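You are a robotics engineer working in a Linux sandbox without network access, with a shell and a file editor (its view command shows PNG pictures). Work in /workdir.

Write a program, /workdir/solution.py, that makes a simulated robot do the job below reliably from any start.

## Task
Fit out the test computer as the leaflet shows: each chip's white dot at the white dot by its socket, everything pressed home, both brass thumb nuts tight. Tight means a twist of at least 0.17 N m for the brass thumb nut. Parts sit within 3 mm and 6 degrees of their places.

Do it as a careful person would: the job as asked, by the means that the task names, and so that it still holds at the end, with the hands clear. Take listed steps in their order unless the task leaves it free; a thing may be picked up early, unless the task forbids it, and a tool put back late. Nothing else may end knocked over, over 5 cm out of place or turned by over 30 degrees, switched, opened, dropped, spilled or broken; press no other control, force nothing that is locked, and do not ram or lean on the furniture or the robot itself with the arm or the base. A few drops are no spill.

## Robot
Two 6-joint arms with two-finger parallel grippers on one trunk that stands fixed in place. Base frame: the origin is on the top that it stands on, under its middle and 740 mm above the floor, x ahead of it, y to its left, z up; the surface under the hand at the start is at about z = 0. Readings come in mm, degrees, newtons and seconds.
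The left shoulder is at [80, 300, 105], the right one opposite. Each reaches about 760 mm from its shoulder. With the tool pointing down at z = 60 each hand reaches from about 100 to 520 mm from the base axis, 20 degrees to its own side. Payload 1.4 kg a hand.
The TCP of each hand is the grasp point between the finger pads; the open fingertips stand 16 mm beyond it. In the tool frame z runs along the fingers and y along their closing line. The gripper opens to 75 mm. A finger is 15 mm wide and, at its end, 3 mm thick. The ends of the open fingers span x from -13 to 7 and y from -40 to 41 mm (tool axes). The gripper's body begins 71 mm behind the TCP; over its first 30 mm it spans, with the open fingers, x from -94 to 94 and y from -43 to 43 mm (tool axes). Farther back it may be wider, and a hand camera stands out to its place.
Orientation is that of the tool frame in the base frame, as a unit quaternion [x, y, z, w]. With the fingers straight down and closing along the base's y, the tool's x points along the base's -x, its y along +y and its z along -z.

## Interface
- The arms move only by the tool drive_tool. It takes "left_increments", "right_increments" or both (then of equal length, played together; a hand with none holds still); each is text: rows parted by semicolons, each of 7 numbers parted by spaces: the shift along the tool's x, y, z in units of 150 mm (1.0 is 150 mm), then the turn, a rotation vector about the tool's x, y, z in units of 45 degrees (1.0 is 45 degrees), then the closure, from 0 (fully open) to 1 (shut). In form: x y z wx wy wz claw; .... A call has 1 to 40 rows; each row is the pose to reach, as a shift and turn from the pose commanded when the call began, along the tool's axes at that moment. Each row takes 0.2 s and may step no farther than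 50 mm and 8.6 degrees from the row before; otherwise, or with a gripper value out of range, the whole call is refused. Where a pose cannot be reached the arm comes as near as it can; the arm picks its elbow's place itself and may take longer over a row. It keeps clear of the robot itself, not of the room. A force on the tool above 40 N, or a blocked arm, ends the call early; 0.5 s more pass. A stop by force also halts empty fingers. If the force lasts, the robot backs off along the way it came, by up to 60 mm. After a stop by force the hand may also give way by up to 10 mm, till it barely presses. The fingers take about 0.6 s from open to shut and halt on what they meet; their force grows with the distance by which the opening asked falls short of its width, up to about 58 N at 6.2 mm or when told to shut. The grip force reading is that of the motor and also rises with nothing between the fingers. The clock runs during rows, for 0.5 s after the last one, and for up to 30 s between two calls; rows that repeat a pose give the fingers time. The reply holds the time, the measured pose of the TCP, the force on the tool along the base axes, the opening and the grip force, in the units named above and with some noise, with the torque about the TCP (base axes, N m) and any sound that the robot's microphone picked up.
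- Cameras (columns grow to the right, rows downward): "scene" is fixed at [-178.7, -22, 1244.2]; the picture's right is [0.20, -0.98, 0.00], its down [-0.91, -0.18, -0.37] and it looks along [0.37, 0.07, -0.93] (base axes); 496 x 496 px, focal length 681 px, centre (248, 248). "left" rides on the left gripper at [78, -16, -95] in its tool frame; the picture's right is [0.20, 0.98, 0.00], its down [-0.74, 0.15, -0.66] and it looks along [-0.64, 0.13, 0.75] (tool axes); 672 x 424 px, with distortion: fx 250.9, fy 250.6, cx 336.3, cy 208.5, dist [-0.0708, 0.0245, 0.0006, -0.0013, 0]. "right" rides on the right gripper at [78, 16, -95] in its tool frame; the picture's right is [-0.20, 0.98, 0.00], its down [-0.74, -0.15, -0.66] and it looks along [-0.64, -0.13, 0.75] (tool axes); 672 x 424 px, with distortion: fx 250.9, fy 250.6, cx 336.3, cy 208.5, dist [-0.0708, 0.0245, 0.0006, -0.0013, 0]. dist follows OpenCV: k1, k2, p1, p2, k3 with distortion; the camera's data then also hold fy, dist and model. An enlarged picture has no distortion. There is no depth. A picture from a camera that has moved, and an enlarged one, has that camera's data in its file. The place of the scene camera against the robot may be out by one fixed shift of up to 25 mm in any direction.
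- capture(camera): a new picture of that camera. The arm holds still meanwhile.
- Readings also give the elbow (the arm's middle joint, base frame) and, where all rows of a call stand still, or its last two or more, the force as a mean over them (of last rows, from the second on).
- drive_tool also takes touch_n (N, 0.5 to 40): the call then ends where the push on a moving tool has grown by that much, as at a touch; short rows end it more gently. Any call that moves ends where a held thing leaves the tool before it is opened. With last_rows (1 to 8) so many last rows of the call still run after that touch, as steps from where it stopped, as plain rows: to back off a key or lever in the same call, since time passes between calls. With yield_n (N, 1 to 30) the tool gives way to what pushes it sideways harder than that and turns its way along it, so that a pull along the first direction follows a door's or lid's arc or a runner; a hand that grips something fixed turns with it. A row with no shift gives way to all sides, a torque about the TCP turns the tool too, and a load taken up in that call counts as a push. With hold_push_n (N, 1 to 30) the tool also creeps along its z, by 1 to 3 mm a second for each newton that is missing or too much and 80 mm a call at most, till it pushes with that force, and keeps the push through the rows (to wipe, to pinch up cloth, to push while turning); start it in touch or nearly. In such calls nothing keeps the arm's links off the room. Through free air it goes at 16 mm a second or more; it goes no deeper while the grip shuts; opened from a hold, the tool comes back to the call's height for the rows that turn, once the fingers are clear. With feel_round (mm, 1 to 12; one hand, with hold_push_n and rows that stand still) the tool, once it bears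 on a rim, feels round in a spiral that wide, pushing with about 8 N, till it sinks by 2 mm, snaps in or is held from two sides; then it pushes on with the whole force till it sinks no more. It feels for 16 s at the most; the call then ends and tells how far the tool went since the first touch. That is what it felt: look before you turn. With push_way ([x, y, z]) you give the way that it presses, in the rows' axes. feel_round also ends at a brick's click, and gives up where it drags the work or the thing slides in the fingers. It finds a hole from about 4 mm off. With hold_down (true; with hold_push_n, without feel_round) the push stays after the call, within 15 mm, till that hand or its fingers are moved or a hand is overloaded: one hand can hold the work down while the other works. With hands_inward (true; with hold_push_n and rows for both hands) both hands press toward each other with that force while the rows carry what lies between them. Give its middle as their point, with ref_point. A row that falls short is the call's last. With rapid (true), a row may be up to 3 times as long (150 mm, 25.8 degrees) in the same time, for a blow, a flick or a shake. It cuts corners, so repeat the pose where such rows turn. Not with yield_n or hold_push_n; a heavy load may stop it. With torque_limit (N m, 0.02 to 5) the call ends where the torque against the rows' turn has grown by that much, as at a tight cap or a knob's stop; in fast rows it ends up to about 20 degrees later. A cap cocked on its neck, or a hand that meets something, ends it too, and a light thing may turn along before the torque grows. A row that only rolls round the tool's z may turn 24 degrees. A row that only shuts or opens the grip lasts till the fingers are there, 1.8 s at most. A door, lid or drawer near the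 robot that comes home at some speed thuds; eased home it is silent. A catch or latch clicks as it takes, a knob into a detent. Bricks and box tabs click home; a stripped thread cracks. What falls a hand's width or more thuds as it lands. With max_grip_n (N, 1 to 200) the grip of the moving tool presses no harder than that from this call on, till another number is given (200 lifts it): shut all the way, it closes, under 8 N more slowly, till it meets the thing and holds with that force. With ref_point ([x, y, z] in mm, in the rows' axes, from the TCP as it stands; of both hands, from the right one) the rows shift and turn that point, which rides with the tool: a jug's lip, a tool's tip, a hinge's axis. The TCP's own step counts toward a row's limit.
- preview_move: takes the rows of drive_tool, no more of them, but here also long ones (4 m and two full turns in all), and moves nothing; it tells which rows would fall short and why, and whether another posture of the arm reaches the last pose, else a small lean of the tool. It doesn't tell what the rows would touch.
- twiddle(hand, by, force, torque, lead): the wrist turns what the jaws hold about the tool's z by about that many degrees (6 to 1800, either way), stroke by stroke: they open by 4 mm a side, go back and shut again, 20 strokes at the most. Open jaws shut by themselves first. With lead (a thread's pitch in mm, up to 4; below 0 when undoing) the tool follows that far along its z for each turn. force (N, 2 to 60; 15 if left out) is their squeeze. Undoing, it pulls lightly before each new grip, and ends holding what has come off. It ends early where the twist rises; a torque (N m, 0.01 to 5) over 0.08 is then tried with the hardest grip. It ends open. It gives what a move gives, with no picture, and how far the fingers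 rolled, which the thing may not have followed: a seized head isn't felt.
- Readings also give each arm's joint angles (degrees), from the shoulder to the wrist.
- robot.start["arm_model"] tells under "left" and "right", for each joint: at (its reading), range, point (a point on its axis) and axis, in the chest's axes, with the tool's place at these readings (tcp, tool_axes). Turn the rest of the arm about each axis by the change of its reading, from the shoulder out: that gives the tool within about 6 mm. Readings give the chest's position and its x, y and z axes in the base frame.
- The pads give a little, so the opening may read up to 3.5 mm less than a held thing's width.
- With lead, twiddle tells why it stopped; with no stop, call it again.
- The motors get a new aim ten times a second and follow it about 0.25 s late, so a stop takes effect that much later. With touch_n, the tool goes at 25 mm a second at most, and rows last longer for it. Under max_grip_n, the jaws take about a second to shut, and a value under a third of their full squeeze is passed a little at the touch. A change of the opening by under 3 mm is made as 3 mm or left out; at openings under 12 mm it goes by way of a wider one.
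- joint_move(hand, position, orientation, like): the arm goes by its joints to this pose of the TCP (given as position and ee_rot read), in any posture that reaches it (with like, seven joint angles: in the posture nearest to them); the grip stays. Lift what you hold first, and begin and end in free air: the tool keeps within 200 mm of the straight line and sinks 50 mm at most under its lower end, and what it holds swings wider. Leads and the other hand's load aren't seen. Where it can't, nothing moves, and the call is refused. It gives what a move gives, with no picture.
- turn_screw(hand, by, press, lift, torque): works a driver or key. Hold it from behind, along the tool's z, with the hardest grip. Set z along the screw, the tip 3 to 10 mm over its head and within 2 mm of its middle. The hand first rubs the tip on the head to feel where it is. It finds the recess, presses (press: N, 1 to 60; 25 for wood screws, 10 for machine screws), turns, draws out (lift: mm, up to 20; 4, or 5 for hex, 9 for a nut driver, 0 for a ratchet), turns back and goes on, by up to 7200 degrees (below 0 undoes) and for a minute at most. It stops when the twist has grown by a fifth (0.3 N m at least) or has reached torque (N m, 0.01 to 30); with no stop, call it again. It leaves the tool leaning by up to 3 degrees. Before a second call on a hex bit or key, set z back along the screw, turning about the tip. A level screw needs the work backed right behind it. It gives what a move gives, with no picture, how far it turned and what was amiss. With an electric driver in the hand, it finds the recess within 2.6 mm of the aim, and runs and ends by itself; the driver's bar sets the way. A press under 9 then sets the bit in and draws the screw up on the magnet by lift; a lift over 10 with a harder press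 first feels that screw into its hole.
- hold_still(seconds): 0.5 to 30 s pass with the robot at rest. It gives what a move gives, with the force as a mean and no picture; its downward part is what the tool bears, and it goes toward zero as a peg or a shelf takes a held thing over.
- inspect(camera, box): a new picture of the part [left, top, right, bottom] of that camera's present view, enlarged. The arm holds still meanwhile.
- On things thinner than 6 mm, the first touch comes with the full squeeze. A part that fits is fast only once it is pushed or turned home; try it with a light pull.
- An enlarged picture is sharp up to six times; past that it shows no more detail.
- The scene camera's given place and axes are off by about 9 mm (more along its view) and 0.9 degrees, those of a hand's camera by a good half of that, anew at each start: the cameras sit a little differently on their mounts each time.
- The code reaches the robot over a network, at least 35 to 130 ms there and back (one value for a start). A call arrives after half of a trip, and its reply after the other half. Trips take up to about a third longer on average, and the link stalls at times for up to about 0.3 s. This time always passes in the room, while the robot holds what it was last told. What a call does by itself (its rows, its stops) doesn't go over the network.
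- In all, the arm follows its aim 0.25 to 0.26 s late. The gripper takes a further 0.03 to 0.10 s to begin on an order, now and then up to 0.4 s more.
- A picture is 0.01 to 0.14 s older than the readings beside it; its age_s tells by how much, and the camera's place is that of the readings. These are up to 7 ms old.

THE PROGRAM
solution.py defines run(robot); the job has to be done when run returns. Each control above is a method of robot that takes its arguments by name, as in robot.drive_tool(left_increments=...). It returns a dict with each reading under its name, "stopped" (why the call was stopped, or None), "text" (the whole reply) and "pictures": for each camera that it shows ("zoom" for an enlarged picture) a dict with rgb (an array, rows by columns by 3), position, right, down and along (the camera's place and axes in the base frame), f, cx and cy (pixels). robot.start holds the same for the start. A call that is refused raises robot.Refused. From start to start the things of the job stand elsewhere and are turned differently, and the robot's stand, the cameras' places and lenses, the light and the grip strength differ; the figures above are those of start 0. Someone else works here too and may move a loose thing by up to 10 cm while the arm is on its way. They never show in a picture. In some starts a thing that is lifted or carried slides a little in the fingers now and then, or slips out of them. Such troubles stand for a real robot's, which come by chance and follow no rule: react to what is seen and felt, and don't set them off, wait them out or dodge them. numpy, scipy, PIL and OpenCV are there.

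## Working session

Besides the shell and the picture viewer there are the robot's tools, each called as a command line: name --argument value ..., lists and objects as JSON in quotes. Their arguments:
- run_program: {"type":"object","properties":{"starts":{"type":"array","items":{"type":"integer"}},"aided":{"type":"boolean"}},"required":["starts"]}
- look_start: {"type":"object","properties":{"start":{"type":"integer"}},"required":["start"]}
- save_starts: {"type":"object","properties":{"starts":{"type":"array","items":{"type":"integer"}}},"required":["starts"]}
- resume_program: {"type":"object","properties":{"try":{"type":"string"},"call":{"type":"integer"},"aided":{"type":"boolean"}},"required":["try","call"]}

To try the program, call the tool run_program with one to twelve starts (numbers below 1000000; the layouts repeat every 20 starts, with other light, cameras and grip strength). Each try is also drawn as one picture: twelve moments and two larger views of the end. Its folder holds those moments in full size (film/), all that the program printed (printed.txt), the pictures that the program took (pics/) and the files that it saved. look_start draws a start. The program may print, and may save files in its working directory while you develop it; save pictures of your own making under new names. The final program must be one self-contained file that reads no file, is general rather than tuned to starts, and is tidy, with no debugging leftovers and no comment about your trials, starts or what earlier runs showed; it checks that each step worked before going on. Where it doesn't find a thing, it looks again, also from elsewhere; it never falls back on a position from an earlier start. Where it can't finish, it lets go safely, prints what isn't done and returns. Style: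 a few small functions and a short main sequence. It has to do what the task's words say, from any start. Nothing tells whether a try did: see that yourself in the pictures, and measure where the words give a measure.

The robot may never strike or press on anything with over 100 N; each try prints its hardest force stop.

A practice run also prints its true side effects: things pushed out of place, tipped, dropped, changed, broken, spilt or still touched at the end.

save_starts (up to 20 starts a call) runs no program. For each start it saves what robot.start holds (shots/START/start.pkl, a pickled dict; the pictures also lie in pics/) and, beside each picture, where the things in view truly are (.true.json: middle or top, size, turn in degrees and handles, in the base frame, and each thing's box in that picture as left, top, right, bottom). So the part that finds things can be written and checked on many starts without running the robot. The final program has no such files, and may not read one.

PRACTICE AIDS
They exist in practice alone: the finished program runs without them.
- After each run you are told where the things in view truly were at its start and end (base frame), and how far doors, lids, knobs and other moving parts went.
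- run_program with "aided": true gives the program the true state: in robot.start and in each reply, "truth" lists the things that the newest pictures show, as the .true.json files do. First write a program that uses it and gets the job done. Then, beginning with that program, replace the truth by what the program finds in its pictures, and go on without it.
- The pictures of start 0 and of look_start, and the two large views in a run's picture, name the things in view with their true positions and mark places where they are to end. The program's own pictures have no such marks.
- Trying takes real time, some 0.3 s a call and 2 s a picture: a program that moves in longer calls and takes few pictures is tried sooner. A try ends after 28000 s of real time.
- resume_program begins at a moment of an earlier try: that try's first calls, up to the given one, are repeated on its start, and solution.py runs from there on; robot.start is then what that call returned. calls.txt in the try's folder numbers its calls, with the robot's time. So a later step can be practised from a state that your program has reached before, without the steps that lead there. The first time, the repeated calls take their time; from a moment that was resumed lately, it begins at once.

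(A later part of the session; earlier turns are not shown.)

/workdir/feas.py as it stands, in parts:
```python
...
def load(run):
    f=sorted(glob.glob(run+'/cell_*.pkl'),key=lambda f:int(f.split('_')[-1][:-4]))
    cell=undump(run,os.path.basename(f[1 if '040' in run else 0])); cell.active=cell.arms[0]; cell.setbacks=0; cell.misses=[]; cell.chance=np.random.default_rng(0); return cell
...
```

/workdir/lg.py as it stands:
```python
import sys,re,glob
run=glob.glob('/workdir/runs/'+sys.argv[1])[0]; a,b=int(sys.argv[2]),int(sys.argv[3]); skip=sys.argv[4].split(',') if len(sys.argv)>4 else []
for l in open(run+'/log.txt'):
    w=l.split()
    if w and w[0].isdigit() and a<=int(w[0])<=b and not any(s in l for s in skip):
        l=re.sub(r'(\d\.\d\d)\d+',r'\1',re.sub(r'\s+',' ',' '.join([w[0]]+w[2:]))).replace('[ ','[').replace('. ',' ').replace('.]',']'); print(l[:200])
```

```bash
cd /workdir && for d in runs/*_start11 runs/*_start31 runs/*_start51 runs/*_start71 runs/*_start91 runs/*_start111 runs/*_start131 runs/*_start151; do [ -d $d ] && { echo "== $d"; grep -h "MOVE fuse" $d/log.txt 2>/dev/null | cut -c1-140 | head -8; grep -h "steps done\|stopped\|Done\|Stopped" $d/printed.txt; }; done; python lg.py 079_start151 0 60 | grep -v "fit#" | cut -c1-200 | head -60
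```

```text
== runs/039_start11
== runs/041_start11
== runs/055_start11
 276    566 MOVE fuse left False 27.343884110948977 [ 126.35  238.25   -0.11   -0.49   -0.06 -178.28] tilt 19.99999999999999 [-0.71 -4.78 19
 291    601 MOVE fuse left True 4.962715006890669 [ 107.71  -25.86    0.     -0.     -0.   -150.  ] tilt -38.00000000000002 [-4.33  0.   17.
 336    685 MOVE fuse left False 21.310387962880377 [-49.85 406.05  -0.18  -0.11   0.08  40.3 ] tilt 14.999999999999996 [ 8.71  1.57 17.05]
 391    807 MOVE fuse left True 11.172717482528615 [ 190.68  537.83    0.     -0.     -0.   -120.  ] tilt -29.999999999999996 [ 1.94 -0.   1
 412    841 MOVE fuse left True 9.33102945021917 [ 183.7   534.17   -0.09   -0.08   -0.29 -122.2 ] tilt -29.999999999999996 [ 1.94 -0.   17.
 431    872 MOVE fuse left False 10.77631017151672 [ 182.87  534.27   -0.03   -0.06   -0.05 -122.21] tilt -29.999999999999996 [ 1.94 -0.   1
 450    904 MOVE fuse left False 13.018752124964845 [ 179.22  534.21   -0.05    0.02   -0.18 -123.22] tilt -29.999999999999996 [ 1.94 -0.   
stopped the fuse can't be fitted
steps done 6
== runs/056_start11
 291    594 MOVE fuse left False DRAG 6.523875146848211 [ 126.35  238.33   -0.2    -0.61    0.03 -178.91] [ 12.16 -68.94] tilt -0.4140834156
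 307    629 MOVE fuse left True grip 6.015138362866934 [134.95 180.94  -0.05   0.2   -0.03 178.17] [47.59 32.07] tilt 14.999999999999996 [-1
 352    711 MOVE fuse left False DRAG 22.7942928500756 [-47.97 407.97  -0.11   0.06  -0.19  40.63] [-65.78  23.94] tilt 29.561139384160754 [
 369    757 MOVE fuse left True grip 9.661036075794833 [-108.06  431.9    -0.01    0.23    0.05   41.41] [ 292.26 -260.85] tilt 14.999999999
stopped the red card can't be fitted
steps done 12
== runs/064_start11
 285    590 MOVE fuse left False DRAG 6.878136434881821 [ 125.34  238.73   -0.2    -0.29   -0.05 -178.69] [ 12.16 -68.94] tilt -0.1932026543
 301    621 MOVE fuse left True grip 5.08550216502022 [131.71 182.32  -0.07   0.12   0.01 178.19] [50.05 31.28] tilt -1.4033418597069752e-14
 377    759 MOVE fuse left False DRAG 23.552325820969717 [-47.68 407.59  -0.28   0.09  -0.7   40.44] [26.81 22.5 ] tilt 29.138002563551055 [
 401    817 MOVE fuse left False grip 14.345677333769517 [-24.47 423.74  -0.17   0.14  -0.4   38.65] [ 131.29 -449.17] tilt 10.0 [ 8.29  1.4
 417    870 MOVE fuse left True grip 3.1274901383000926 [106.82 -25.44   0.     0.     0.   -60.  ] [ 76.54 197.06] tilt -1.4033418597069752
steps done 18
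== runs/066_start11
 283    570 MOVE fuse left False DRAG 6.867291245388242 [ 125.5   238.84   -0.19   -0.64   -0.09 -179.05] [ 12.16 -68.94] tilt -0.4325285494
 299    603 MOVE fuse left True grip 5.709317891012613 [132.1  178.75  -0.17   0.02  -0.02 178.94] [49.53 34.88] tilt -1.4033418597069752e-1
 354    696 MOVE fuse left False grip 12.818197774350931 [ 445.27  328.3    -0.26   -0.48   -0.04 -164.87] [-338.56 -353.71] tilt -29.999999
 374    736 MOVE fuse left False DRAG 6.014670922914231 [ 443.85  329.35    0.19   -3.46    5.38 -162.93] [-6.08 34.47] tilt -4.612550117867
 391    773 MOVE fuse left False grip 15.592625221669298 [ 433.4   356.47   -0.13   -0.92   -0.18 -164.81] [-326.69 -381.88] tilt -29.999999
 408    808 MOVE fuse left False DRAG 4.859564530875647 [ 433.89  355.5    -0.24   -0.86   -0.21 -165.05] [-12.16  68.94] tilt -0.0687105143
 426    854 MOVE fuse left False grip 14.247446198884784 [ 422.22  416.36   -0.25   -0.85   -0.6  -166.95] [-315.52 -441.78] tilt -20.000000
 445    898 MOVE fuse left True grip 10.214850209140103 [106.71 -25.42   0.     0.     0.    60.  ] [ 74.92 239.04] tilt -1.4033418597069752
steps done 18
== runs/060_start31
 263    512 MOVE fuse left False DRAG 7.24470183606901 [ 124.55  238.14    0.      0.49    0.48 -178.58] [ 12.16 -68.94] tilt 0.324969703143
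 279    544 MOVE fuse left True grip 6.012967827734458 [131.6  181.65  -0.04  -0.24   0.13 178.51] [49.23 31.95] tilt 14.999999999999996 [-1
 323    619 MOVE fuse left False DRAG 35.726862952103694 [-49.22 405.46  -0.11  -0.28   0.02  40.37] [26.81 22.5 ] tilt 29.551455166284935 [
 339    664 MOVE fuse left False grip 11.164081194117161 [-23.03 425.84  -0.05   0.11  -0.06  39.05] [ 129.65 -451.5 ] tilt 10.0 [ 8.29  1.4
 356    714 MOVE fuse left True grip 4.2563418480058575 [106.62 -25.66   0.     0.     0.   180.  ] [ 75.93 197.3 ] tilt -29.999999999999996
stopped the memory module can't be fitted (no memory module is in sight)
steps done 11
== runs/070_start71
 305    583 MOVE fuse left False DRAG 7.3727399258019535 [ 124.29  238.4    -0.31   -0.79   -0.06 -178.75] [ 12.16 -68.94] tilt -0.534103780
 321    613 MOVE fuse left True grip 5.70899082459364 [132.44 181.51  -0.21   0.16   0.02 176.51] [47.38 32.31] tilt -1.4033418597069752e-14
 404    757 MOVE fuse left False DRAG 32.31063291191194 [-49.59 405.7    0.05  -0.32   0.05  40.48] [65.78 23.94] tilt 29.68426562908763 [12
 408    771 MOVE fuse left False DRAG 32.31063291191194 [-49.59 405.7    0.05  -0.32   0.05  40.48] [65.78 23.94] tilt 29.68426562908763 [12
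 412    781 MOVE fuse left False DRAG 32.31063291191194 [-49.59 405.7    0.05  -0.32   0.05  40.48] [65.78 23.94] tilt 29.68426562908763 [12
 416    792 MOVE fuse left False DRAG 32.31063291191194 [-49.59 405.7    0.05  -0.32   0.05  40.48] [65.78 23.94] tilt 29.68426562908763 [12
 420    802 MOVE fuse left False DRAG 32.31063291191194 [-49.59 405.7    0.05  -0.32   0.05  40.48] [65.78 23.94] tilt 29.68426562908763 [12
 424    813 MOVE fuse left False DRAG 32.31063291191194 [-49.59 405.7    0.05  -0.32   0.05  40.48] [65.78 23.94] tilt 29.68426562908763 [12
stopped the fuse can't be fitted (the arm was stopped on its way)
steps done 6
== runs/071_start71
== runs/072_start91
 252    500 MOVE fuse left False DRAG 7.051445738409017 [ 124.85  238.45   -0.26   -0.69   -0.07 -178.84] [ 12.16 -68.94] tilt -0.4622758759
 268    531 MOVE fuse left True grip 5.705829282269069 [134.58 179.91  -0.03   0.26  -0.46 176.23] [46.56 33.4 ] tilt -1.4033418597069752e-1
 350    668 MOVE fuse left False DRAG 25.7092592100013 [-49.73 407.07  -0.14  -0.06  -0.12  40.61] [26.81 22.5 ] tilt 29.553696806285174 [ 8
 370    716 MOVE fuse left False grip 12.886532862248377 [-25.74 424.61  -0.22   0.36  -0.15  39.6 ] [ 132.63 -450.55] tilt 14.9999999999999
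 391    765 MOVE fuse left True grip 3.7572312821949443 [106.89 -25.94   0.    -0.    -0.   -90.  ] [ 75.97 197.28] tilt -1.4033418597069752
steps done 18
== runs/075_start111
 260    486 MOVE fuse left False DRAG 7.271435368635417 [ 124.41  237.89   -0.07    0.34    0.57 -178.51] [ 12.16 -68.94] tilt 0.31861781177
 276    517 MOVE fuse left True grip 5.70854323740405 [ 132.92  180.05   -0.21   -0.16    0.04 -179.61] [47.81 33.28] tilt -1.40334185970697
 351    641 MOVE fuse left False DRAG 32.3726649036797 [-50.81 405.72   0.03  -0.26  -0.03  40.27] [65.78 23.94] tilt 29.758139019550615 [12
 368    675 MOVE fuse left True grip 11.039008763947498 [ 19.75 432.62  -0.17   0.2   -0.06  41.3 ] [ 162.78 -261.25] tilt -1.40334185970697
 382    698 MOVE fuse left False DRAG 4.8784026192343815 [ 19.35 434.07  -0.17   0.2   -0.07  41.03] [-26.81  22.5 ] tilt 0.1521304974535302
 402    741 MOVE fuse left True grip 5.359832771854606 [ 10.66 442.57  -0.18  -0.12  -0.23  45.59] [ 171.87 -271.21] tilt -1.403341859706975
 425    776 MOVE fuse left True grip 12.032230349648351 [  9.4  444.36  -0.18  -0.12  -0.23  45.55] [ 173.12 -273.  ] tilt -1.40334185970697
steps done 18
== runs/077_start131
 273    495 MOVE fuse left False DRAG 6.847080336050942 [ 125.32  237.87   -0.04    0.45    0.61 -178.67] [ 12.16 -68.94] tilt 0.30000006718
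 288    517 MOVE fuse left False DRAG 25.32152057920169 [-48.78 407.15  -0.23   0.09  -0.03  40.67] [26.81 22.5 ] tilt 29.719477855326158 [ 
 312    581 MOVE fuse left False grip 16.105735767328703 [-26.85 426.03  -0.16   0.23   0.12  39.15] [ 134.01 -452.22] tilt 14.9999999999999
 332    626 MOVE fuse left True grip 7.773928071641917 [107.16 -26.19   0.    -0.    -0.   -90.  ] [ 74.31 239.23] tilt -1.4033418597069752e
stopped the fuse can't be fitted (the fuse is not where it was)
steps done 6
== runs/078_start131
 269    506 MOVE fuse left False DRAG 6.853474554557825 [ 125.3   237.93   -0.08    0.41    0.6  -178.61] [ 12.16 -68.94] tilt 0.27014973501
 286    542 MOVE fuse left True grip 5.701297226524935 [133.78 178.99  -0.05   0.01  -0.2  176.54] [47.73 34.3 ] tilt -1.4033418597069752e-1
 366    671 MOVE fuse left False DRAG 17.403000215667014 [-49.02 407.25  -0.09   0.12  -0.04  40.85] [-26.81  22.5 ] tilt -19.15157807708914
 382    720 MOVE fuse left True grip 3.803816558586238 [-76.76 431.7   -0.08   0.31   0.19  72.1 ] [ 260.04 -260.37] tilt -1.403341859706975
steps done 18
== runs/079_start151
 262    512 MOVE fuse left False DRAG 7.02671302455872 [ 124.78  237.66   -0.01    0.5     0.3  -178.27] [ 12.16 -68.94] tilt 0.378889523339
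 278    545 MOVE fuse left True grip 5.709849818624413 [ 133.28  181.32   -0.17   -0.02    0.17 -178.56] [47.79 31.52] tilt -1.4033418597069
 360    685 MOVE fuse left False DRAG 26.507195449161802 [-49.35 404.8   -0.12  -0.06   0.1   40.64] [-17.5   30.31] tilt -19.39868228961327
 377    735 MOVE fuse left False DRAG 16.72420098837011 [-51.03 407.14  -0.22   0.08  -0.03  43.82] [-26.81  22.5 ] tilt -19.185624435574262
 392    767 MOVE fuse left False DRAG 24.34823565947703 [-54.78 404.98  -0.07   0.13  -0.04  44.18] [-17.5   30.31] tilt -19.149499904275398
 413    809 MOVE fuse left False DRAG 79.00938440979508 [-64.76 396.94   0.03   0.2    0.09  39.97] [32.89 11.97] tilt -19.318955478261053 [
 456    897 MOVE fuse left False DRAG 81.25081703290758 [-65.12 396.9   -0.03   0.34   0.03  38.45] [32.89 11.97] tilt -19.204719129233418 [
 480    947 MOVE fuse left False DRAG 109.41468168735994 [-68.67 393.8   -0.21   0.18   0.06  38.64] [-26.81  22.5 ] tilt -19.27637349465570
stopped the fuse can't be fitted (no fuse is in sight)
steps done 6
58 LOOKOUT left [20 0 90 83 70 50]
59 candidate 0.23 [210.55 418.25 3 ] -1
60 candidate 0.27 [226.46 420.91 3 ] -1
```

```bash
cd /workdir && python lg.py 079_start151 468 530 | grep -v "fit#" | cut -c1-220 | head -60; ls shots | head -50; python - <<'E'
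import json,glob
for s in (11,31):
    for f in glob.glob(f'/workdir/shots/{s}/pics/*.true.json'):
        d=json.load(open(f))
        print(f,[ (t.get('name'),t.get('middle')) for t in (d if isinstance(d,list) else d.get('things',d)) if 'fuse' in str(t.get('name'))])
E
```

```text
468 score fuse [np.float64(0.51), np.float64(0.64)] [-65.62 393.8 1.51 -0.04 -0.05 40.05]
468 FOUND fuse loose [-66.32 394.12 -0.24 -0.04 -0.05 40.05]
469 LOOKOUT left [-120 -15 120 83 90 -100]
471 score fuse [np.float64(0.58), np.float64(0.51)] [-63.73 394.58 -0.32 0.11 -0.04 37.45]
471 CONFIRMED fuse True [-63.83 394.58 -0.07 0.11 -0.04 37.45]
472 LOOKOUT left [-140 -15 120 83 70 -50]
474 score fuse [np.float64(0.49), np.float64(0.5)] [-56.95 401.79 1.47 -0.09 0.01 -142.3 ]
474 CONFIRMED fuse True [-57.05 402.46 -0.03 -0.09 0.01 -142.3 ]
475 LOOKOUT left [-140 -15 120 60 90 50]
477 score fuse [np.float64(0.29), np.float64(0.73)] [-68.99 393.29 -1.21 0.18 0.06 38.64]
477 CONFIRMED fuse True [-68.67 393.8 -0.21 0.18 0.06 38.64]
477 TROUBLE Trouble("the fuse can't be brought to its seat")
480 MOVE fuse left False DRAG 109.41 [-68.67 393.8 -0.21 0.18 0.06 38.64] [-26.81 22.5 ] tilt -19.27 [10.69 8.47 19.95]
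488 dragged [10.87 -7.16 0.18 -0.18 -1.11 0.66] [8.9 -9.3 2.9] [([-52.0, 412.0, 4.0], [-2.0, 9.0], -54.0, 70), ([189.0, 206.0, 26.0], [17.0, 36.0], 90.0, 0)]
489 NO ROUTE left [-135.32 23.41 109.04 89.5 79.32 -103.53] [-80 -15 120 83 110 -50]
489 NO ROUTE left [-135.32 23.41 109.04 89.5 79.32 -103.53] [-80 -15 120 83 110 -100]
490 LOOKOUT left [-140 0 90 83 70 50]
491 candidate 0.48 [-83.44 412.02 2.25] -1
492 score fuse [np.float64(0.26), np.float64(0.78)] [-88.1 406.79 -5.05 0.24 -0.06 39.77]
492 FOUND fuse loose [-87.07 408.71 -0.05 0.24 -0.06 39.77]
493 LOOKOUT left [-120 -15 120 83 90 -100]
495 score fuse [np.float64(0.6), np.float64(0.51)] [-84.27 407.99 0.28 0.15 0.03 39.07]
495 CONFIRMED fuse True [-84.13 408.02 -0.22 0.15 0.03 39.07]
496 LOOKOUT left [-140 -15 120 83 110 50]
498 score fuse [np.float64(0.68), np.float64(0.25)] [-87.44 406.18 0.45 0.01 0.06 39.9 ]
498 CONFIRMED fuse True [-87.73 406.11 -0.05 0.01 0.06 39.9 ]
498 MOVE fuse left False DRAG 25.87 [-87.73 406.11 -0.05 0.01 0.06 39.9 ] [-70 0] tilt 0.07 [10.65 7.5 18.85]
506 dragged [11.76 -2.33 5.16 -0.64 -2.97 0.42] [2.5 -1.1 5.7] [([-114.0, 415.0, 3.0], [0.0, 6.0], -53.0, 92), ([189.0, 206.0, 26.0], [17.0, 36.0], 90.0, 0)]
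507 REPLY drive_tool {} | None | left joints allow a turn about the tool's z of: [180.0, -60.0] / heard: thud
509 LOOKOUT left [-80 -15 120 83 110 -100]
511 LOOKOUT left [-40 -15 120 83 110 -50]
513 LOOKOUT left [80 -15 120 83 70 50]
515 LOOKOUT left [40 0 90 83 70 50]
518 LOOKOUT left [-20 -15 120 83 110 -100]
521 LOOKOUT left [60 0 90 83 110 -100]
523 LOOKOUT left [-100 -15 120 83 110 -100]
525 LOOKOUT left [60 -15 120 83 70 50]
527 LOOKOUT left [-20 0 90 83 90 0]
530 LOOKOUT left [60 0 90 83 70 50]
0
1
10
11
12
13
14
15
16
17
18
19
2
20
21
22
23
24
25
26
27
28
29
3
30
31
32
33
34
35
36
37
38
39
4
5
6
7
8
9
/workdir/shots/11/pics/000_scene.true.json [('blade fuse', None), ('blade fuse', None)]
/workdir/shots/11/pics/000_right.true.json [('blade fuse', None), ('blade fuse', None)]
/workdir/shots/11/pics/000_left.true.json [('blade fuse', None), ('blade fuse', None)]
/workdir/shots/31/pics/000_scene.true.json [('blade fuse', None), ('blade fuse', None)]
/workdir/shots/31/pics/000_right.true.json [('blade fuse', None), ('blade fuse', None)]
/workdir/shots/31/pics/000_left.true.json [('blade fuse', None), ('blade fuse', None)]
```

```bash
cd /workdir && cat src/d_arm.py src/e_plan.py
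```

```text
# ---------------------------------------------------------------- the arms

class Trouble(Exception):
    """A step did not work."""


class Lost(Trouble):
    """A thing is not where it was thought to be."""

    def __init__(self, thing):
        super().__init__(f"the {thing.kind.name if isinstance(thing, Part) else 'board, tray or rack'} is not where it was")
        self.thing = thing


SHOULDER, UPPER_ARM, FOREARM, ELBOW_BEND, WRIST_DROP, HAND = (20, 105), 264.0, 252.3, 13.72, 73.9, (44.05, 0, 166.1)
JOINTS = [0, 1, 3, 4, 5, 6]
OPENING = 75.0
FRICTION = np.array([0.17, 0.33, 0.25, 0.25, 0.3, 0.2])
STIFFNESS = np.array([85, 85, 85, 10, 10, 10]) * 1e3


def reachable(joints):
    if np.isnan(joints).any():
        raise Trouble("a place is out of reach")
    return joints


class Arm:
    """An arm with its hand camera. Poses that go in and out are true ones, as far as it is calibrated."""

    def __init__(self, robot, side):
        self.robot, self.side = robot, side
        model = robot.start["arm_model"][side]
        self.foot = complex(*model["point"][0][:2])
        self.limits = np.array(model["range"])[JOINTS]
        self.offsets, self.camera_error, self.calibrated = np.zeros(6), np.eye(4), False
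        self.opening, self.held, self.held_width = OPENING, None, 0.0
        self.lag, self.tint, self.drift = np.zeros(6), 1.0, np.eye(4)
        self.read(robot.start)
        self.told, self.adrift = self.forward(self.joints), False
        self.lens = Picture(robot.start["pictures"][side])
        self.nominal_mount = inv(self.told) @ self.lens.pose

    def links(self, joints):
        """Elbow, wrist, centre of the hand's joints and the motor beside it, for each set of joint angles."""
        swing, upper, fore, pitch = np.radians(np.moveaxis(joints, -1, 0)[:4])
        spans = [UPPER_ARM * np.exp(1j * upper), FOREARM * np.exp(1j * (upper + fore - np.radians(ELBOW_BEND))),
                 WRIST_DROP * np.exp(1j * (upper + fore + pitch)), -65j * np.exp(1j * (upper + fore + pitch))]
        plane = SHOULDER[1] + 1j * SHOULDER[0] + np.cumsum(spans, 0)
        ground = self.foot + plane.imag * np.exp(-1j * swing)
        return np.stack([ground.real, ground.imag, plane.real], -1)

    def forward(self, joints):
        q = np.reshape(joints, (-1, 6))
        turn = (Rotation.from_euler("ZY", np.c_[-q[:, 0], q[:, 1:4].sum(1)], degrees=True)
                * Rotation.from_euler("XZ", np.c_[90 - q[:, 4], -q[:, 5]], degrees=True))
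        tools = np.tile(np.eye(4), (len(q), 1, 1))
        tools[:, :3, :3], tools[:, :3, 3] = turn.as_matrix(), self.links(q)[2] + turn.apply(HAND)
        return tools.reshape(np.shape(joints)[:-1] + (4, 4))

    def inverse(self, tools):
        """Joint angles for each tool pose; NaN where it is too far away."""
        t = np.reshape(tools, (-1, 4, 4))
        centre = t[:, :3, 3] - t[:, :3, :3] @ HAND
        ground = centre[:, 0] + 1j * centre[:, 1] - self.foot
        turn = Rotation.from_rotvec(np.outer(-np.angle(ground), (0, 0, 1))) * Rotation.from_matrix(t[:, :3, :3])
        pitch, yaw, roll = turn.as_euler("YXZ").T
        pitch %= 2 * np.pi
        span = centre[:, 2] - SHOULDER[1] + 1j * (abs(ground) - SHOULDER[0]) - WRIST_DROP * np.exp(1j * pitch)
        with np.errstate(invalid="ignore"):
            bend = np.arccos((abs(span) ** 2 - UPPER_ARM ** 2 - FOREARM ** 2) / (2 * UPPER_ARM * FOREARM))
            upper = np.angle(span / (UPPER_ARM + FOREARM * np.exp(1j * bend)))
        q = np.degrees([-np.angle(ground), upper, bend, pitch - upper - bend, -yaw, -roll]).T
        return (q + (0, 0, ELBOW_BEND, -ELBOW_BEND, 90, 0)).reshape(np.shape(tools)[:-2] + (6,))

    def slack(self, joints):
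        """Degrees left to the nearest limit, for true joint angles."""
        read = joints - self.offsets
        left = np.minimum(read - self.limits[:, 0], self.limits[:, 1] - read).min(-1)
        return np.nan_to_num(np.minimum(left, joints[..., 2] - 2 * ELBOW_BEND), nan=-90)

    def bounds(self):
        """The lowest and the highest true joint angles that are clear of the limits."""
        return self.limits.T + self.offsets + [[2], [-2]]

    def bounded(self, joints):
        """A posture clear of the limits that has the tool in the same place as this one, turned as little as need be."""
        if self.slack(reachable(joints)) > 1:
            return joints
        tool, weights = self.forward(joints), (1, 1, 1, 0.3, 0.3, 0.3)
        nearest = least_squares(lambda q: gap(tool, self.forward(q)) * weights, np.clip(joints, *self.bounds()), bounds=self.bounds())
        if nearest.cost > 12:
            raise Trouble("a place is out of reach")
        return nearest.x

    @property
    def tool(self):
        return self.drift @ self.forward(self.joints + self.offsets)

    def aim(self, tool):
        """What the motors read when the tool truly has this pose, near the present one."""
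        return reachable(self.inverse(inv(self.drift) @ tool)) - self.offsets

    @property
    def mount(self):
        return self.nominal_mount @ self.camera_error

    def read(self, reply):
        tool = pose(reply[f"{self.side}_position"], Rotation.from_quat(reply[f"{self.side}_ee_rot"]).as_rotvec(degrees=True))
        self.joints, self.width = self.inverse(tool), reply[f"{self.side}_grip_width"]
        self.force, self.reply = np.array(reply[f"{self.side}_force"]), reply
        self.twist = reply[f"{self.side}_wrist_torque"][2]

    def drive(self, path, **options):
        """Plays a path of joint angles, as the motors read them. Tells whether it ran to its end."""
        for tools in np.split(self.forward(np.array(path)), range(len(path) % 40 or 40, len(path), 40)):
            steps = inv(self.told) @ tools
            rows = [np.r_[step[:3, 3] / 150, turn_of(step) / 45, 1 - self.opening / OPENING] for step in steps]
            text = ";".join(" ".join(f"{value:.5f}" for value in row) for row in rows)
            self.read(self.robot.drive_tool(**{f"{self.side}_increments": text}, **options))
            stopped = self.reply["stopped"] or "out of reach" in self.reply["text"]
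            self.told = self.forward(self.joints) if self.reply["stopped"] else self.told @ steps[-1]
            if stopped or self.adrift:
                self.anchor()
            if self.held and self.width < 0.7 * self.held_width - 0.35:
                part, self.held = self.held, None
                part.pose = self.tool @ part.in_hand
                raise Lost(part)
            if stopped:
                return False
        return True

    def anchor(self):
        """After a move that fell short, the command is not known exactly: it is set anew, to where the arm is."""
        tool, self.adrift = self.forward(self.joints), True
        position, orientation, like = (self.reply[f"{self.side}_{name}"] for name in ("position", "ee_rot", "joint angles"))
        with contextlib.suppress(self.robot.Refused):
            self.read(self.robot.joint_move(hand=self.side, position=position, orientation=orientation, like=like))
            self.told, self.adrift = tool, False

    def sweep(self, stops, stride=35.0):
        """Rows that go by the joints from the present command through these stops, with a pause at each."""
        path = [self.inverse(self.told)]
        for stop in stops:
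            for count in itertools.count(1):
                rows = np.linspace(path[-1], stop, count + 1)
                tools = self.forward(rows)
                turns = Rotation.from_matrix((inv(tools[:-1]) @ tools[1:])[:, :3, :3]).magnitude()
                if norm(np.diff(tools[:, :3, 3], axis=0), axis=1).max() < stride and np.degrees(turns.max()) < 7.5:
                    break
            path += [*rows[1:], stop]
        return path[1:]

    def slide(self, shift, stride=4.0):
        """Moves the command in a straight line by this shift."""
        count = int(norm(shift) / stride) + 1
        line = [pose(np.multiply(shift, k / count)) @ self.told for k in [*range(1, count + 1), count]]
        return self.drive(reachable(self.inverse(line)))

    def strain(self, joints, force, point):
        """By how much each joint has to be told beyond its place to push down with this force at this point of the tool."""
        heights = (self.forward(joints + self.offsets + np.r_[np.zeros((1, 6)), 1e-3 * np.eye(6)]) @ np.r_[point, 1])[:, 2]
        return np.degrees(np.degrees((heights[0] - heights[1:]) / 1e-3) * force / STIFFNESS)

    def follow(self, tools, force=0):
        """Goes through these poses, which lie near the present one and near each other, bearing down with this force."""
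        stops = [stop + self.lag + self.strain(stop, force, (0, 0, 10)) for stop in self.aim(np.array(tools))]
        return self.drive(self.sweep(stops[:1], 4) + [*stops[1:], stops[-1]])

    def press(self, force, point):
        """Pushes straight down at this point of the tool, and eases off again."""
        rest, strain = self.inverse(self.told), self.strain(self.joints, force - max(self.force[2] - 8, 0), point)
        beyond = norm(gap(self.told, self.forward(rest + strain))[:3])
        down = self.sweep([rest + strain * 200 / max(beyond, 200)], 4)
        if not self.drive(down + down[-1:] * 3 + down[::-3] + [rest] * 2):
            self.drive(self.sweep([rest], 10))

    def pull(self, height):
        """Pulls up lightly, to this height above where the tool stands. Tells whether it has risen; if not, it eases off again."""
        low, shift = self.tool[2, 3], height + (self.forward(self.joints) - self.told)[2, 3]
        self.slide((0, 0, shift))
        if self.tool[2, 3] > low + 4:
            return True
        self.slide((0, 0, -shift))
        return False

    def grip(self, opening, force=200):
        self.opening = float(np.clip(opening, 0, OPENING))
        self.drive([self.inverse(self.told)] * 6, max_grip_n=force)

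    def settle(self, tool, points=((0, 0, 16),), within=0.6, tries=5, rise=5):
        """Comes down onto a pose, again and again till these points of the tool are within so much of their places.

        Each joint always arrives from the same side, so that its friction can be made up for."""
        goal = self.aim(tool)
        lifted = self.aim(raised(tool, rise)) - goal
        side = np.where(lifted > (0.05, 0.2, 0.05, 0.05, 0.05, 0.05), 1, -1)
        run_up = side * np.maximum(abs(lifted), 2 * FRICTION + (0.2, 0.6, 0.4, 0.3, 0.2, 0.2))
        for attempt in range(tries):
            aim = goal + self.lag - side * FRICTION
            if not self.drive(self.sweep([aim + run_up]) + [aim + run_up * share for share in (0.6, 0.3, 0.1, 0, 0)]):
                raise Trouble("the hand met something")
            self.lag = np.clip(self.lag + 0.6 * (goal - self.joints), -1.5, 1.5)
            miss = carry(self.tool, points) - carry(tool, points)
            if norm(miss * (1, 1, 0.4), axis=1).max() < within * (1 + 0.1 * attempt):
                return

    def view(self, box):
        """An enlarged picture of this box of the camera's view."""
        picture = Picture(self.robot.inspect(camera=self.side, box=box)["pictures"]["zoom"], self.tint)
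        picture.pose = self.tool @ self.mount
        return picture

    def look(self, points):
        self.lens.pose = self.tool @ self.mount
        return self.view(self.lens.frame(points))

    def glance(self, joints, points):
        """An enlarged picture of these points from a posture nearby, to which the way is clear."""
        rest = self.inverse(self.told)
        self.drive(self.sweep([joints - self.offsets]))
        picture = self.look(points)
        self.drive(self.sweep([rest]))
        return picture

    def fingers(self, tool):
        return [Thing(FINGERS[side], tool @ flat(0, side * max(self.width, 0) / 2)) for side in (-1, 1)]

    def tip_height(self, tool):
        return carry(tool, list(itertools.product((7, -5), (-self.width / 2, self.width / 2), (16,))))[:, 2].min()

    def hand(self, picture):
        tool = picture.pose @ inv(self.mount)
        return self.fingers(tool) + [Thing(PALM_SHAPE, tool)]


# ---------------------------------------------------------------- keeping clear

MARGINS = np.array([1, 4, 12, 42])
MAP_CORNER, MAP_SIZE = np.array([-300, -700]), (1100, 1700)
TUCKED = (-20, 85, 70)
PARKED = np.array([0, *TUCKED, 90, 0.0])
SHOWING, WATCHING = np.array([42, 15, 70, 80, 90, 0.0]), np.array([-45, -20, 85, 78, 90, 0.0])    # for the left arm to show, the right to watch
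TIP_SKIN = {side: skin(finger(side)[:1], 2) for side in (-1, 1)}
FINGER_SKIN = {side: skin([(np.concatenate([corners for corners, _ in finger(side)[1:]]), BLACK)], 7) for side in (-1, 1)}
BODY_SKIN = skin(PALM + WRIST, 8)
# The left hand's core and one of its fingers, as the robot itself keeps them off its bases and arms.
CORE_SKIN = skin([box(71, -19, -117, -84, 27, 8, BLACK), box(-46, 0, -90, -74, 82, 63, BLACK)], 20)
JAW_SKIN = skin([box(-42, 8, -67, -51, 83, 15, BLACK), box(-18, 1.5, -27, -8, 32, 3, BLACK)], 20)


class Relief:
    """The height of whatever stands on the table, widened by each of the margins."""

    def __init__(self, things):
        solids = [carry(thing.pose, corners) for thing in things for corners in thing.shape.corners]
        heights = np.zeros(MAP_SIZE, np.float32)
        for corners in sorted(solids, key=lambda corners: corners[:, 2].max()):
            outline = cv2.convexHull(np.rint(16 * (corners[:, :2] - MAP_CORNER)[:, ::-1]).astype(np.int32))
            cv2.fillConvexPoly(heights, outline, corners[:, 2].max(), shift=4)
        self.maps = np.array([cv2.dilate(heights, np.ones((2 * m - 1,) * 2, np.uint8)) + m - 1 for m in MARGINS])

    def intrusion(self, points, level):
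        """How deep the deepest of each set of points lies within the margin of that level."""
        x, y = np.moveaxis(np.clip(np.rint(points[..., :2] - MAP_CORNER).astype(int), 0, np.subtract(MAP_SIZE, 1)), -1, 0)
        return np.maximum(self.maps[level, x, y] - points[..., 2], 0).max(-1)


def distance(points, a, b):
    """From the nearest of each set of points to the line from a to b."""
    share = np.clip(((points - a) * (b - a)).sum(-1) / ((b - a) ** 2).sum(-1), 0, 1)
    return norm(points - a - share[..., None] * (b - a), axis=-1).min(-1)


def placed(tools, points):
    return points @ tools[:, :3, :3].transpose(0, 2, 1) + tools[:, None, :3, 3]


def elbow_room(arm, joints, opening):
    """For each set of true joint angles: by how much the hand stays off the bases and its own upper arm, truly and as read."""
    jaw, both = JAW_SKIN + (0, opening / 2, 0), np.r_[joints, joints - arm.offsets]
    hand = placed(arm.forward(both), np.r_[CORE_SKIN, jaw, jaw * (1, -1, 1)] * (1, np.sign(arm.foot.imag), 1))
    ground = arm.foot + 22 * np.exp(-1j * np.radians(both[:, :1]))
    shoulder = np.stack([ground.real, ground.imag, np.full(ground.shape, SHOULDER[1])], -1)
    room = [norm(np.maximum(abs(abs(hand) - (58, 300, 0)) - (39, 102, 61), 0), axis=2).min(1) - 7,
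            norm(hand - shoulder, axis=2).min(1) - 54, distance(hand, shoulder, arm.links(both)[0][:, None]) - 38]
    return np.reshape(room, (6, -1)).min(0)


def intrusion(arm, joints, relief, opening, load=None, wide=False):
    """For each set of true joint angles: how deep hand, load or arm reach into the relief, or into the room
    that is kept round this arm and round the other one, which is parked. Fingertips and load count five times."""
    tools, (elbow, wrist, centre, motor) = arm.forward(joints), arm.links(joints)
    tips, rest = (np.concatenate([part[side] + (0, side * opening / 2, 0) for side in (-1, 1)]) for part in (TIP_SKIN, FINGER_SKIN))
    fine, hand = placed(tools, tips if load is None else np.r_[tips, load]), placed(tools, np.r_[rest, BODY_SKIN])
    bones = np.stack([elbow + (0, 33, 0), *np.linspace(elbow, wrist, 5), centre, motor], 1)
    depths = [5 * relief.intrusion(fine, np.where(wide, 2, 0)[..., None]), relief.intrusion(hand, np.where(wide, 2, 1)[..., None]),
              relief.intrusion(bones, 3), np.where(wide, 12, 1) - elbow_room(arm, joints, opening)]
    other = np.array([*[(arm.foot.real, arm.foot.imag, z) for z in (0, SHOULDER[1])], *arm.links(PARKED)[:3],
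                      *carry(arm.forward(PARKED), [(40, 0, -100), (0, 0, 0)])]) * (1, -1, 1)
    for a, b in zip(other, other[1:]):
        depths += [78 - distance(hand[:, ::12], a, b), 120 - distance(bones, a, b)]
    return np.max(depths, 0)


def lifted(arm, tools, height):
    """Tool poses raised by this height; close to the arm's base they also draw away from it, between the fingers."""
    out, along = (tools[..., :3, 3] - (arm.foot.real, arm.foot.imag, 0)) * (1, 1, 0), np.cross(tools[..., :3, 1], (0, 0, 1))
    radius, moved = norm(out, axis=-1), np.array(tools)
    moved[..., :3, 3] += height * (along * ((along * out).sum(-1) / radius * np.clip((150 - radius) / 40, 0, 1))[..., None] + (0, 0, 1))
    return moved


def above(arm, joints, height):
    """The posture that lifts the tool by this height, as nearly as the joints allow."""
    higher = arm.inverse(lifted(arm, arm.forward(joints), height))
    return np.clip(np.where(np.isnan(higher).any(-1, keepdims=True), joints - (0, height / 8, 0, 0, 0, 0), higher), *arm.bounds())


def detours(arm, joints):
    """Ways out from a posture, each a list of stops: straight up, then folded back, swung aside or tucked in high."""
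    ways = []
    for higher in [joints] + [above(arm, joints, height) for height in (25, 60, 110)]:
        ways += [[higher], [higher, higher - (0, 12, 0, 0, 0, 0)], [higher, np.r_[joints[0], TUCKED, joints[4:]]]]
    aside = [[higher, higher + (swing, 0, 0, 0, 0, 0), np.r_[joints[0] + swing, TUCKED, joints[4:]]] for swing in (-25, 25)]
    return ways + aside + [[higher, np.r_[joints[0], TUCKED, 90, 0]]]


def route(arm, goal, relief, load=None):
    """Stops, as true joint angles, on a clear way to the goal."""
    start, opening = arm.joints + arm.offsets, max(arm.width, arm.opening)
    ends = arm.forward(np.array([start, goal]))[:, :3, 3]

    @functools.cache
    def fault(a, b):
        joints = np.linspace(a, b, int(abs(np.subtract(b, a) * (1, 1, 1, 0.6, 0.5, 0.4)).max() / 1.5) + 2)
        away = norm(arm.forward(joints)[:, None, :3, 3] - ends, axis=2).min(1)
        near = np.minimum(intrusion(arm, joints, relief, opening, load, away > 45), 4)[away > 6].sum()
        return near and near / 20 + np.minimum(intrusion(arm, joints, relief, opening, load), 4)[away > 6].sum()

    ways = [[start, *out, *back[::-1], goal] for out in detours(arm, start) for back in detours(arm, goal)]
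    least, best = 8 + 8 * min(intrusion(arm, start[None], relief, arm.width, load)[0], 4), None
    for way in sorted(ways, key=lambda way: abs(np.diff(way, axis=0))[:, :4].max(1).sum()):
        legs = [(tuple(a), tuple(b)) for a, b in zip(way, way[1:]) if abs(b - a).max() > 1e-6]
        if all(total < least for total in itertools.accumulate(fault(*leg) for leg in legs)):
            least, best = sum(fault(*leg) for leg in legs), [np.array(b) for _, b in legs]
            if least == 0:
                break
    if best is None:
        raise Trouble("there is no clear way")
    return best or [goal]


def viewpoints(arm, target, distances, relief):
    """True joint angles from which the camera sees the target above the fingers, and its lines of sight."""
    sight, tools = arm.mount[:3, :3] @ (0, -0.243, 0.97), []
    for bearing, dip, bank, reach in itertools.product(range(0, 360, 20), (40, 55, 70, 85), (-20, 0, 20), distances):
        tool = flat(0, 0, 0, bearing) @ pose(turn=(bank, 0, 0)) @ pose(turn=(0, 180 + dip - 63, 0))
        tool[:3, 3] = target - tool[:3, :3] @ (arm.mount[:3, 3] + reach * sight)
        tools.append(tool)
    joints = arm.inverse(np.array(tools))
    rows = np.flatnonzero(arm.slack(joints) > 4)
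    rows = rows[intrusion(arm, joints[rows], relief, OPENING, wide=True) == 0] if len(rows) else rows
    return joints[rows], np.array(tools)[rows, :3, :3] @ sight


def back_off(arm, height):
    arm.drive(arm.sweep([above(arm, arm.inverse(arm.told), height)], 4))
```

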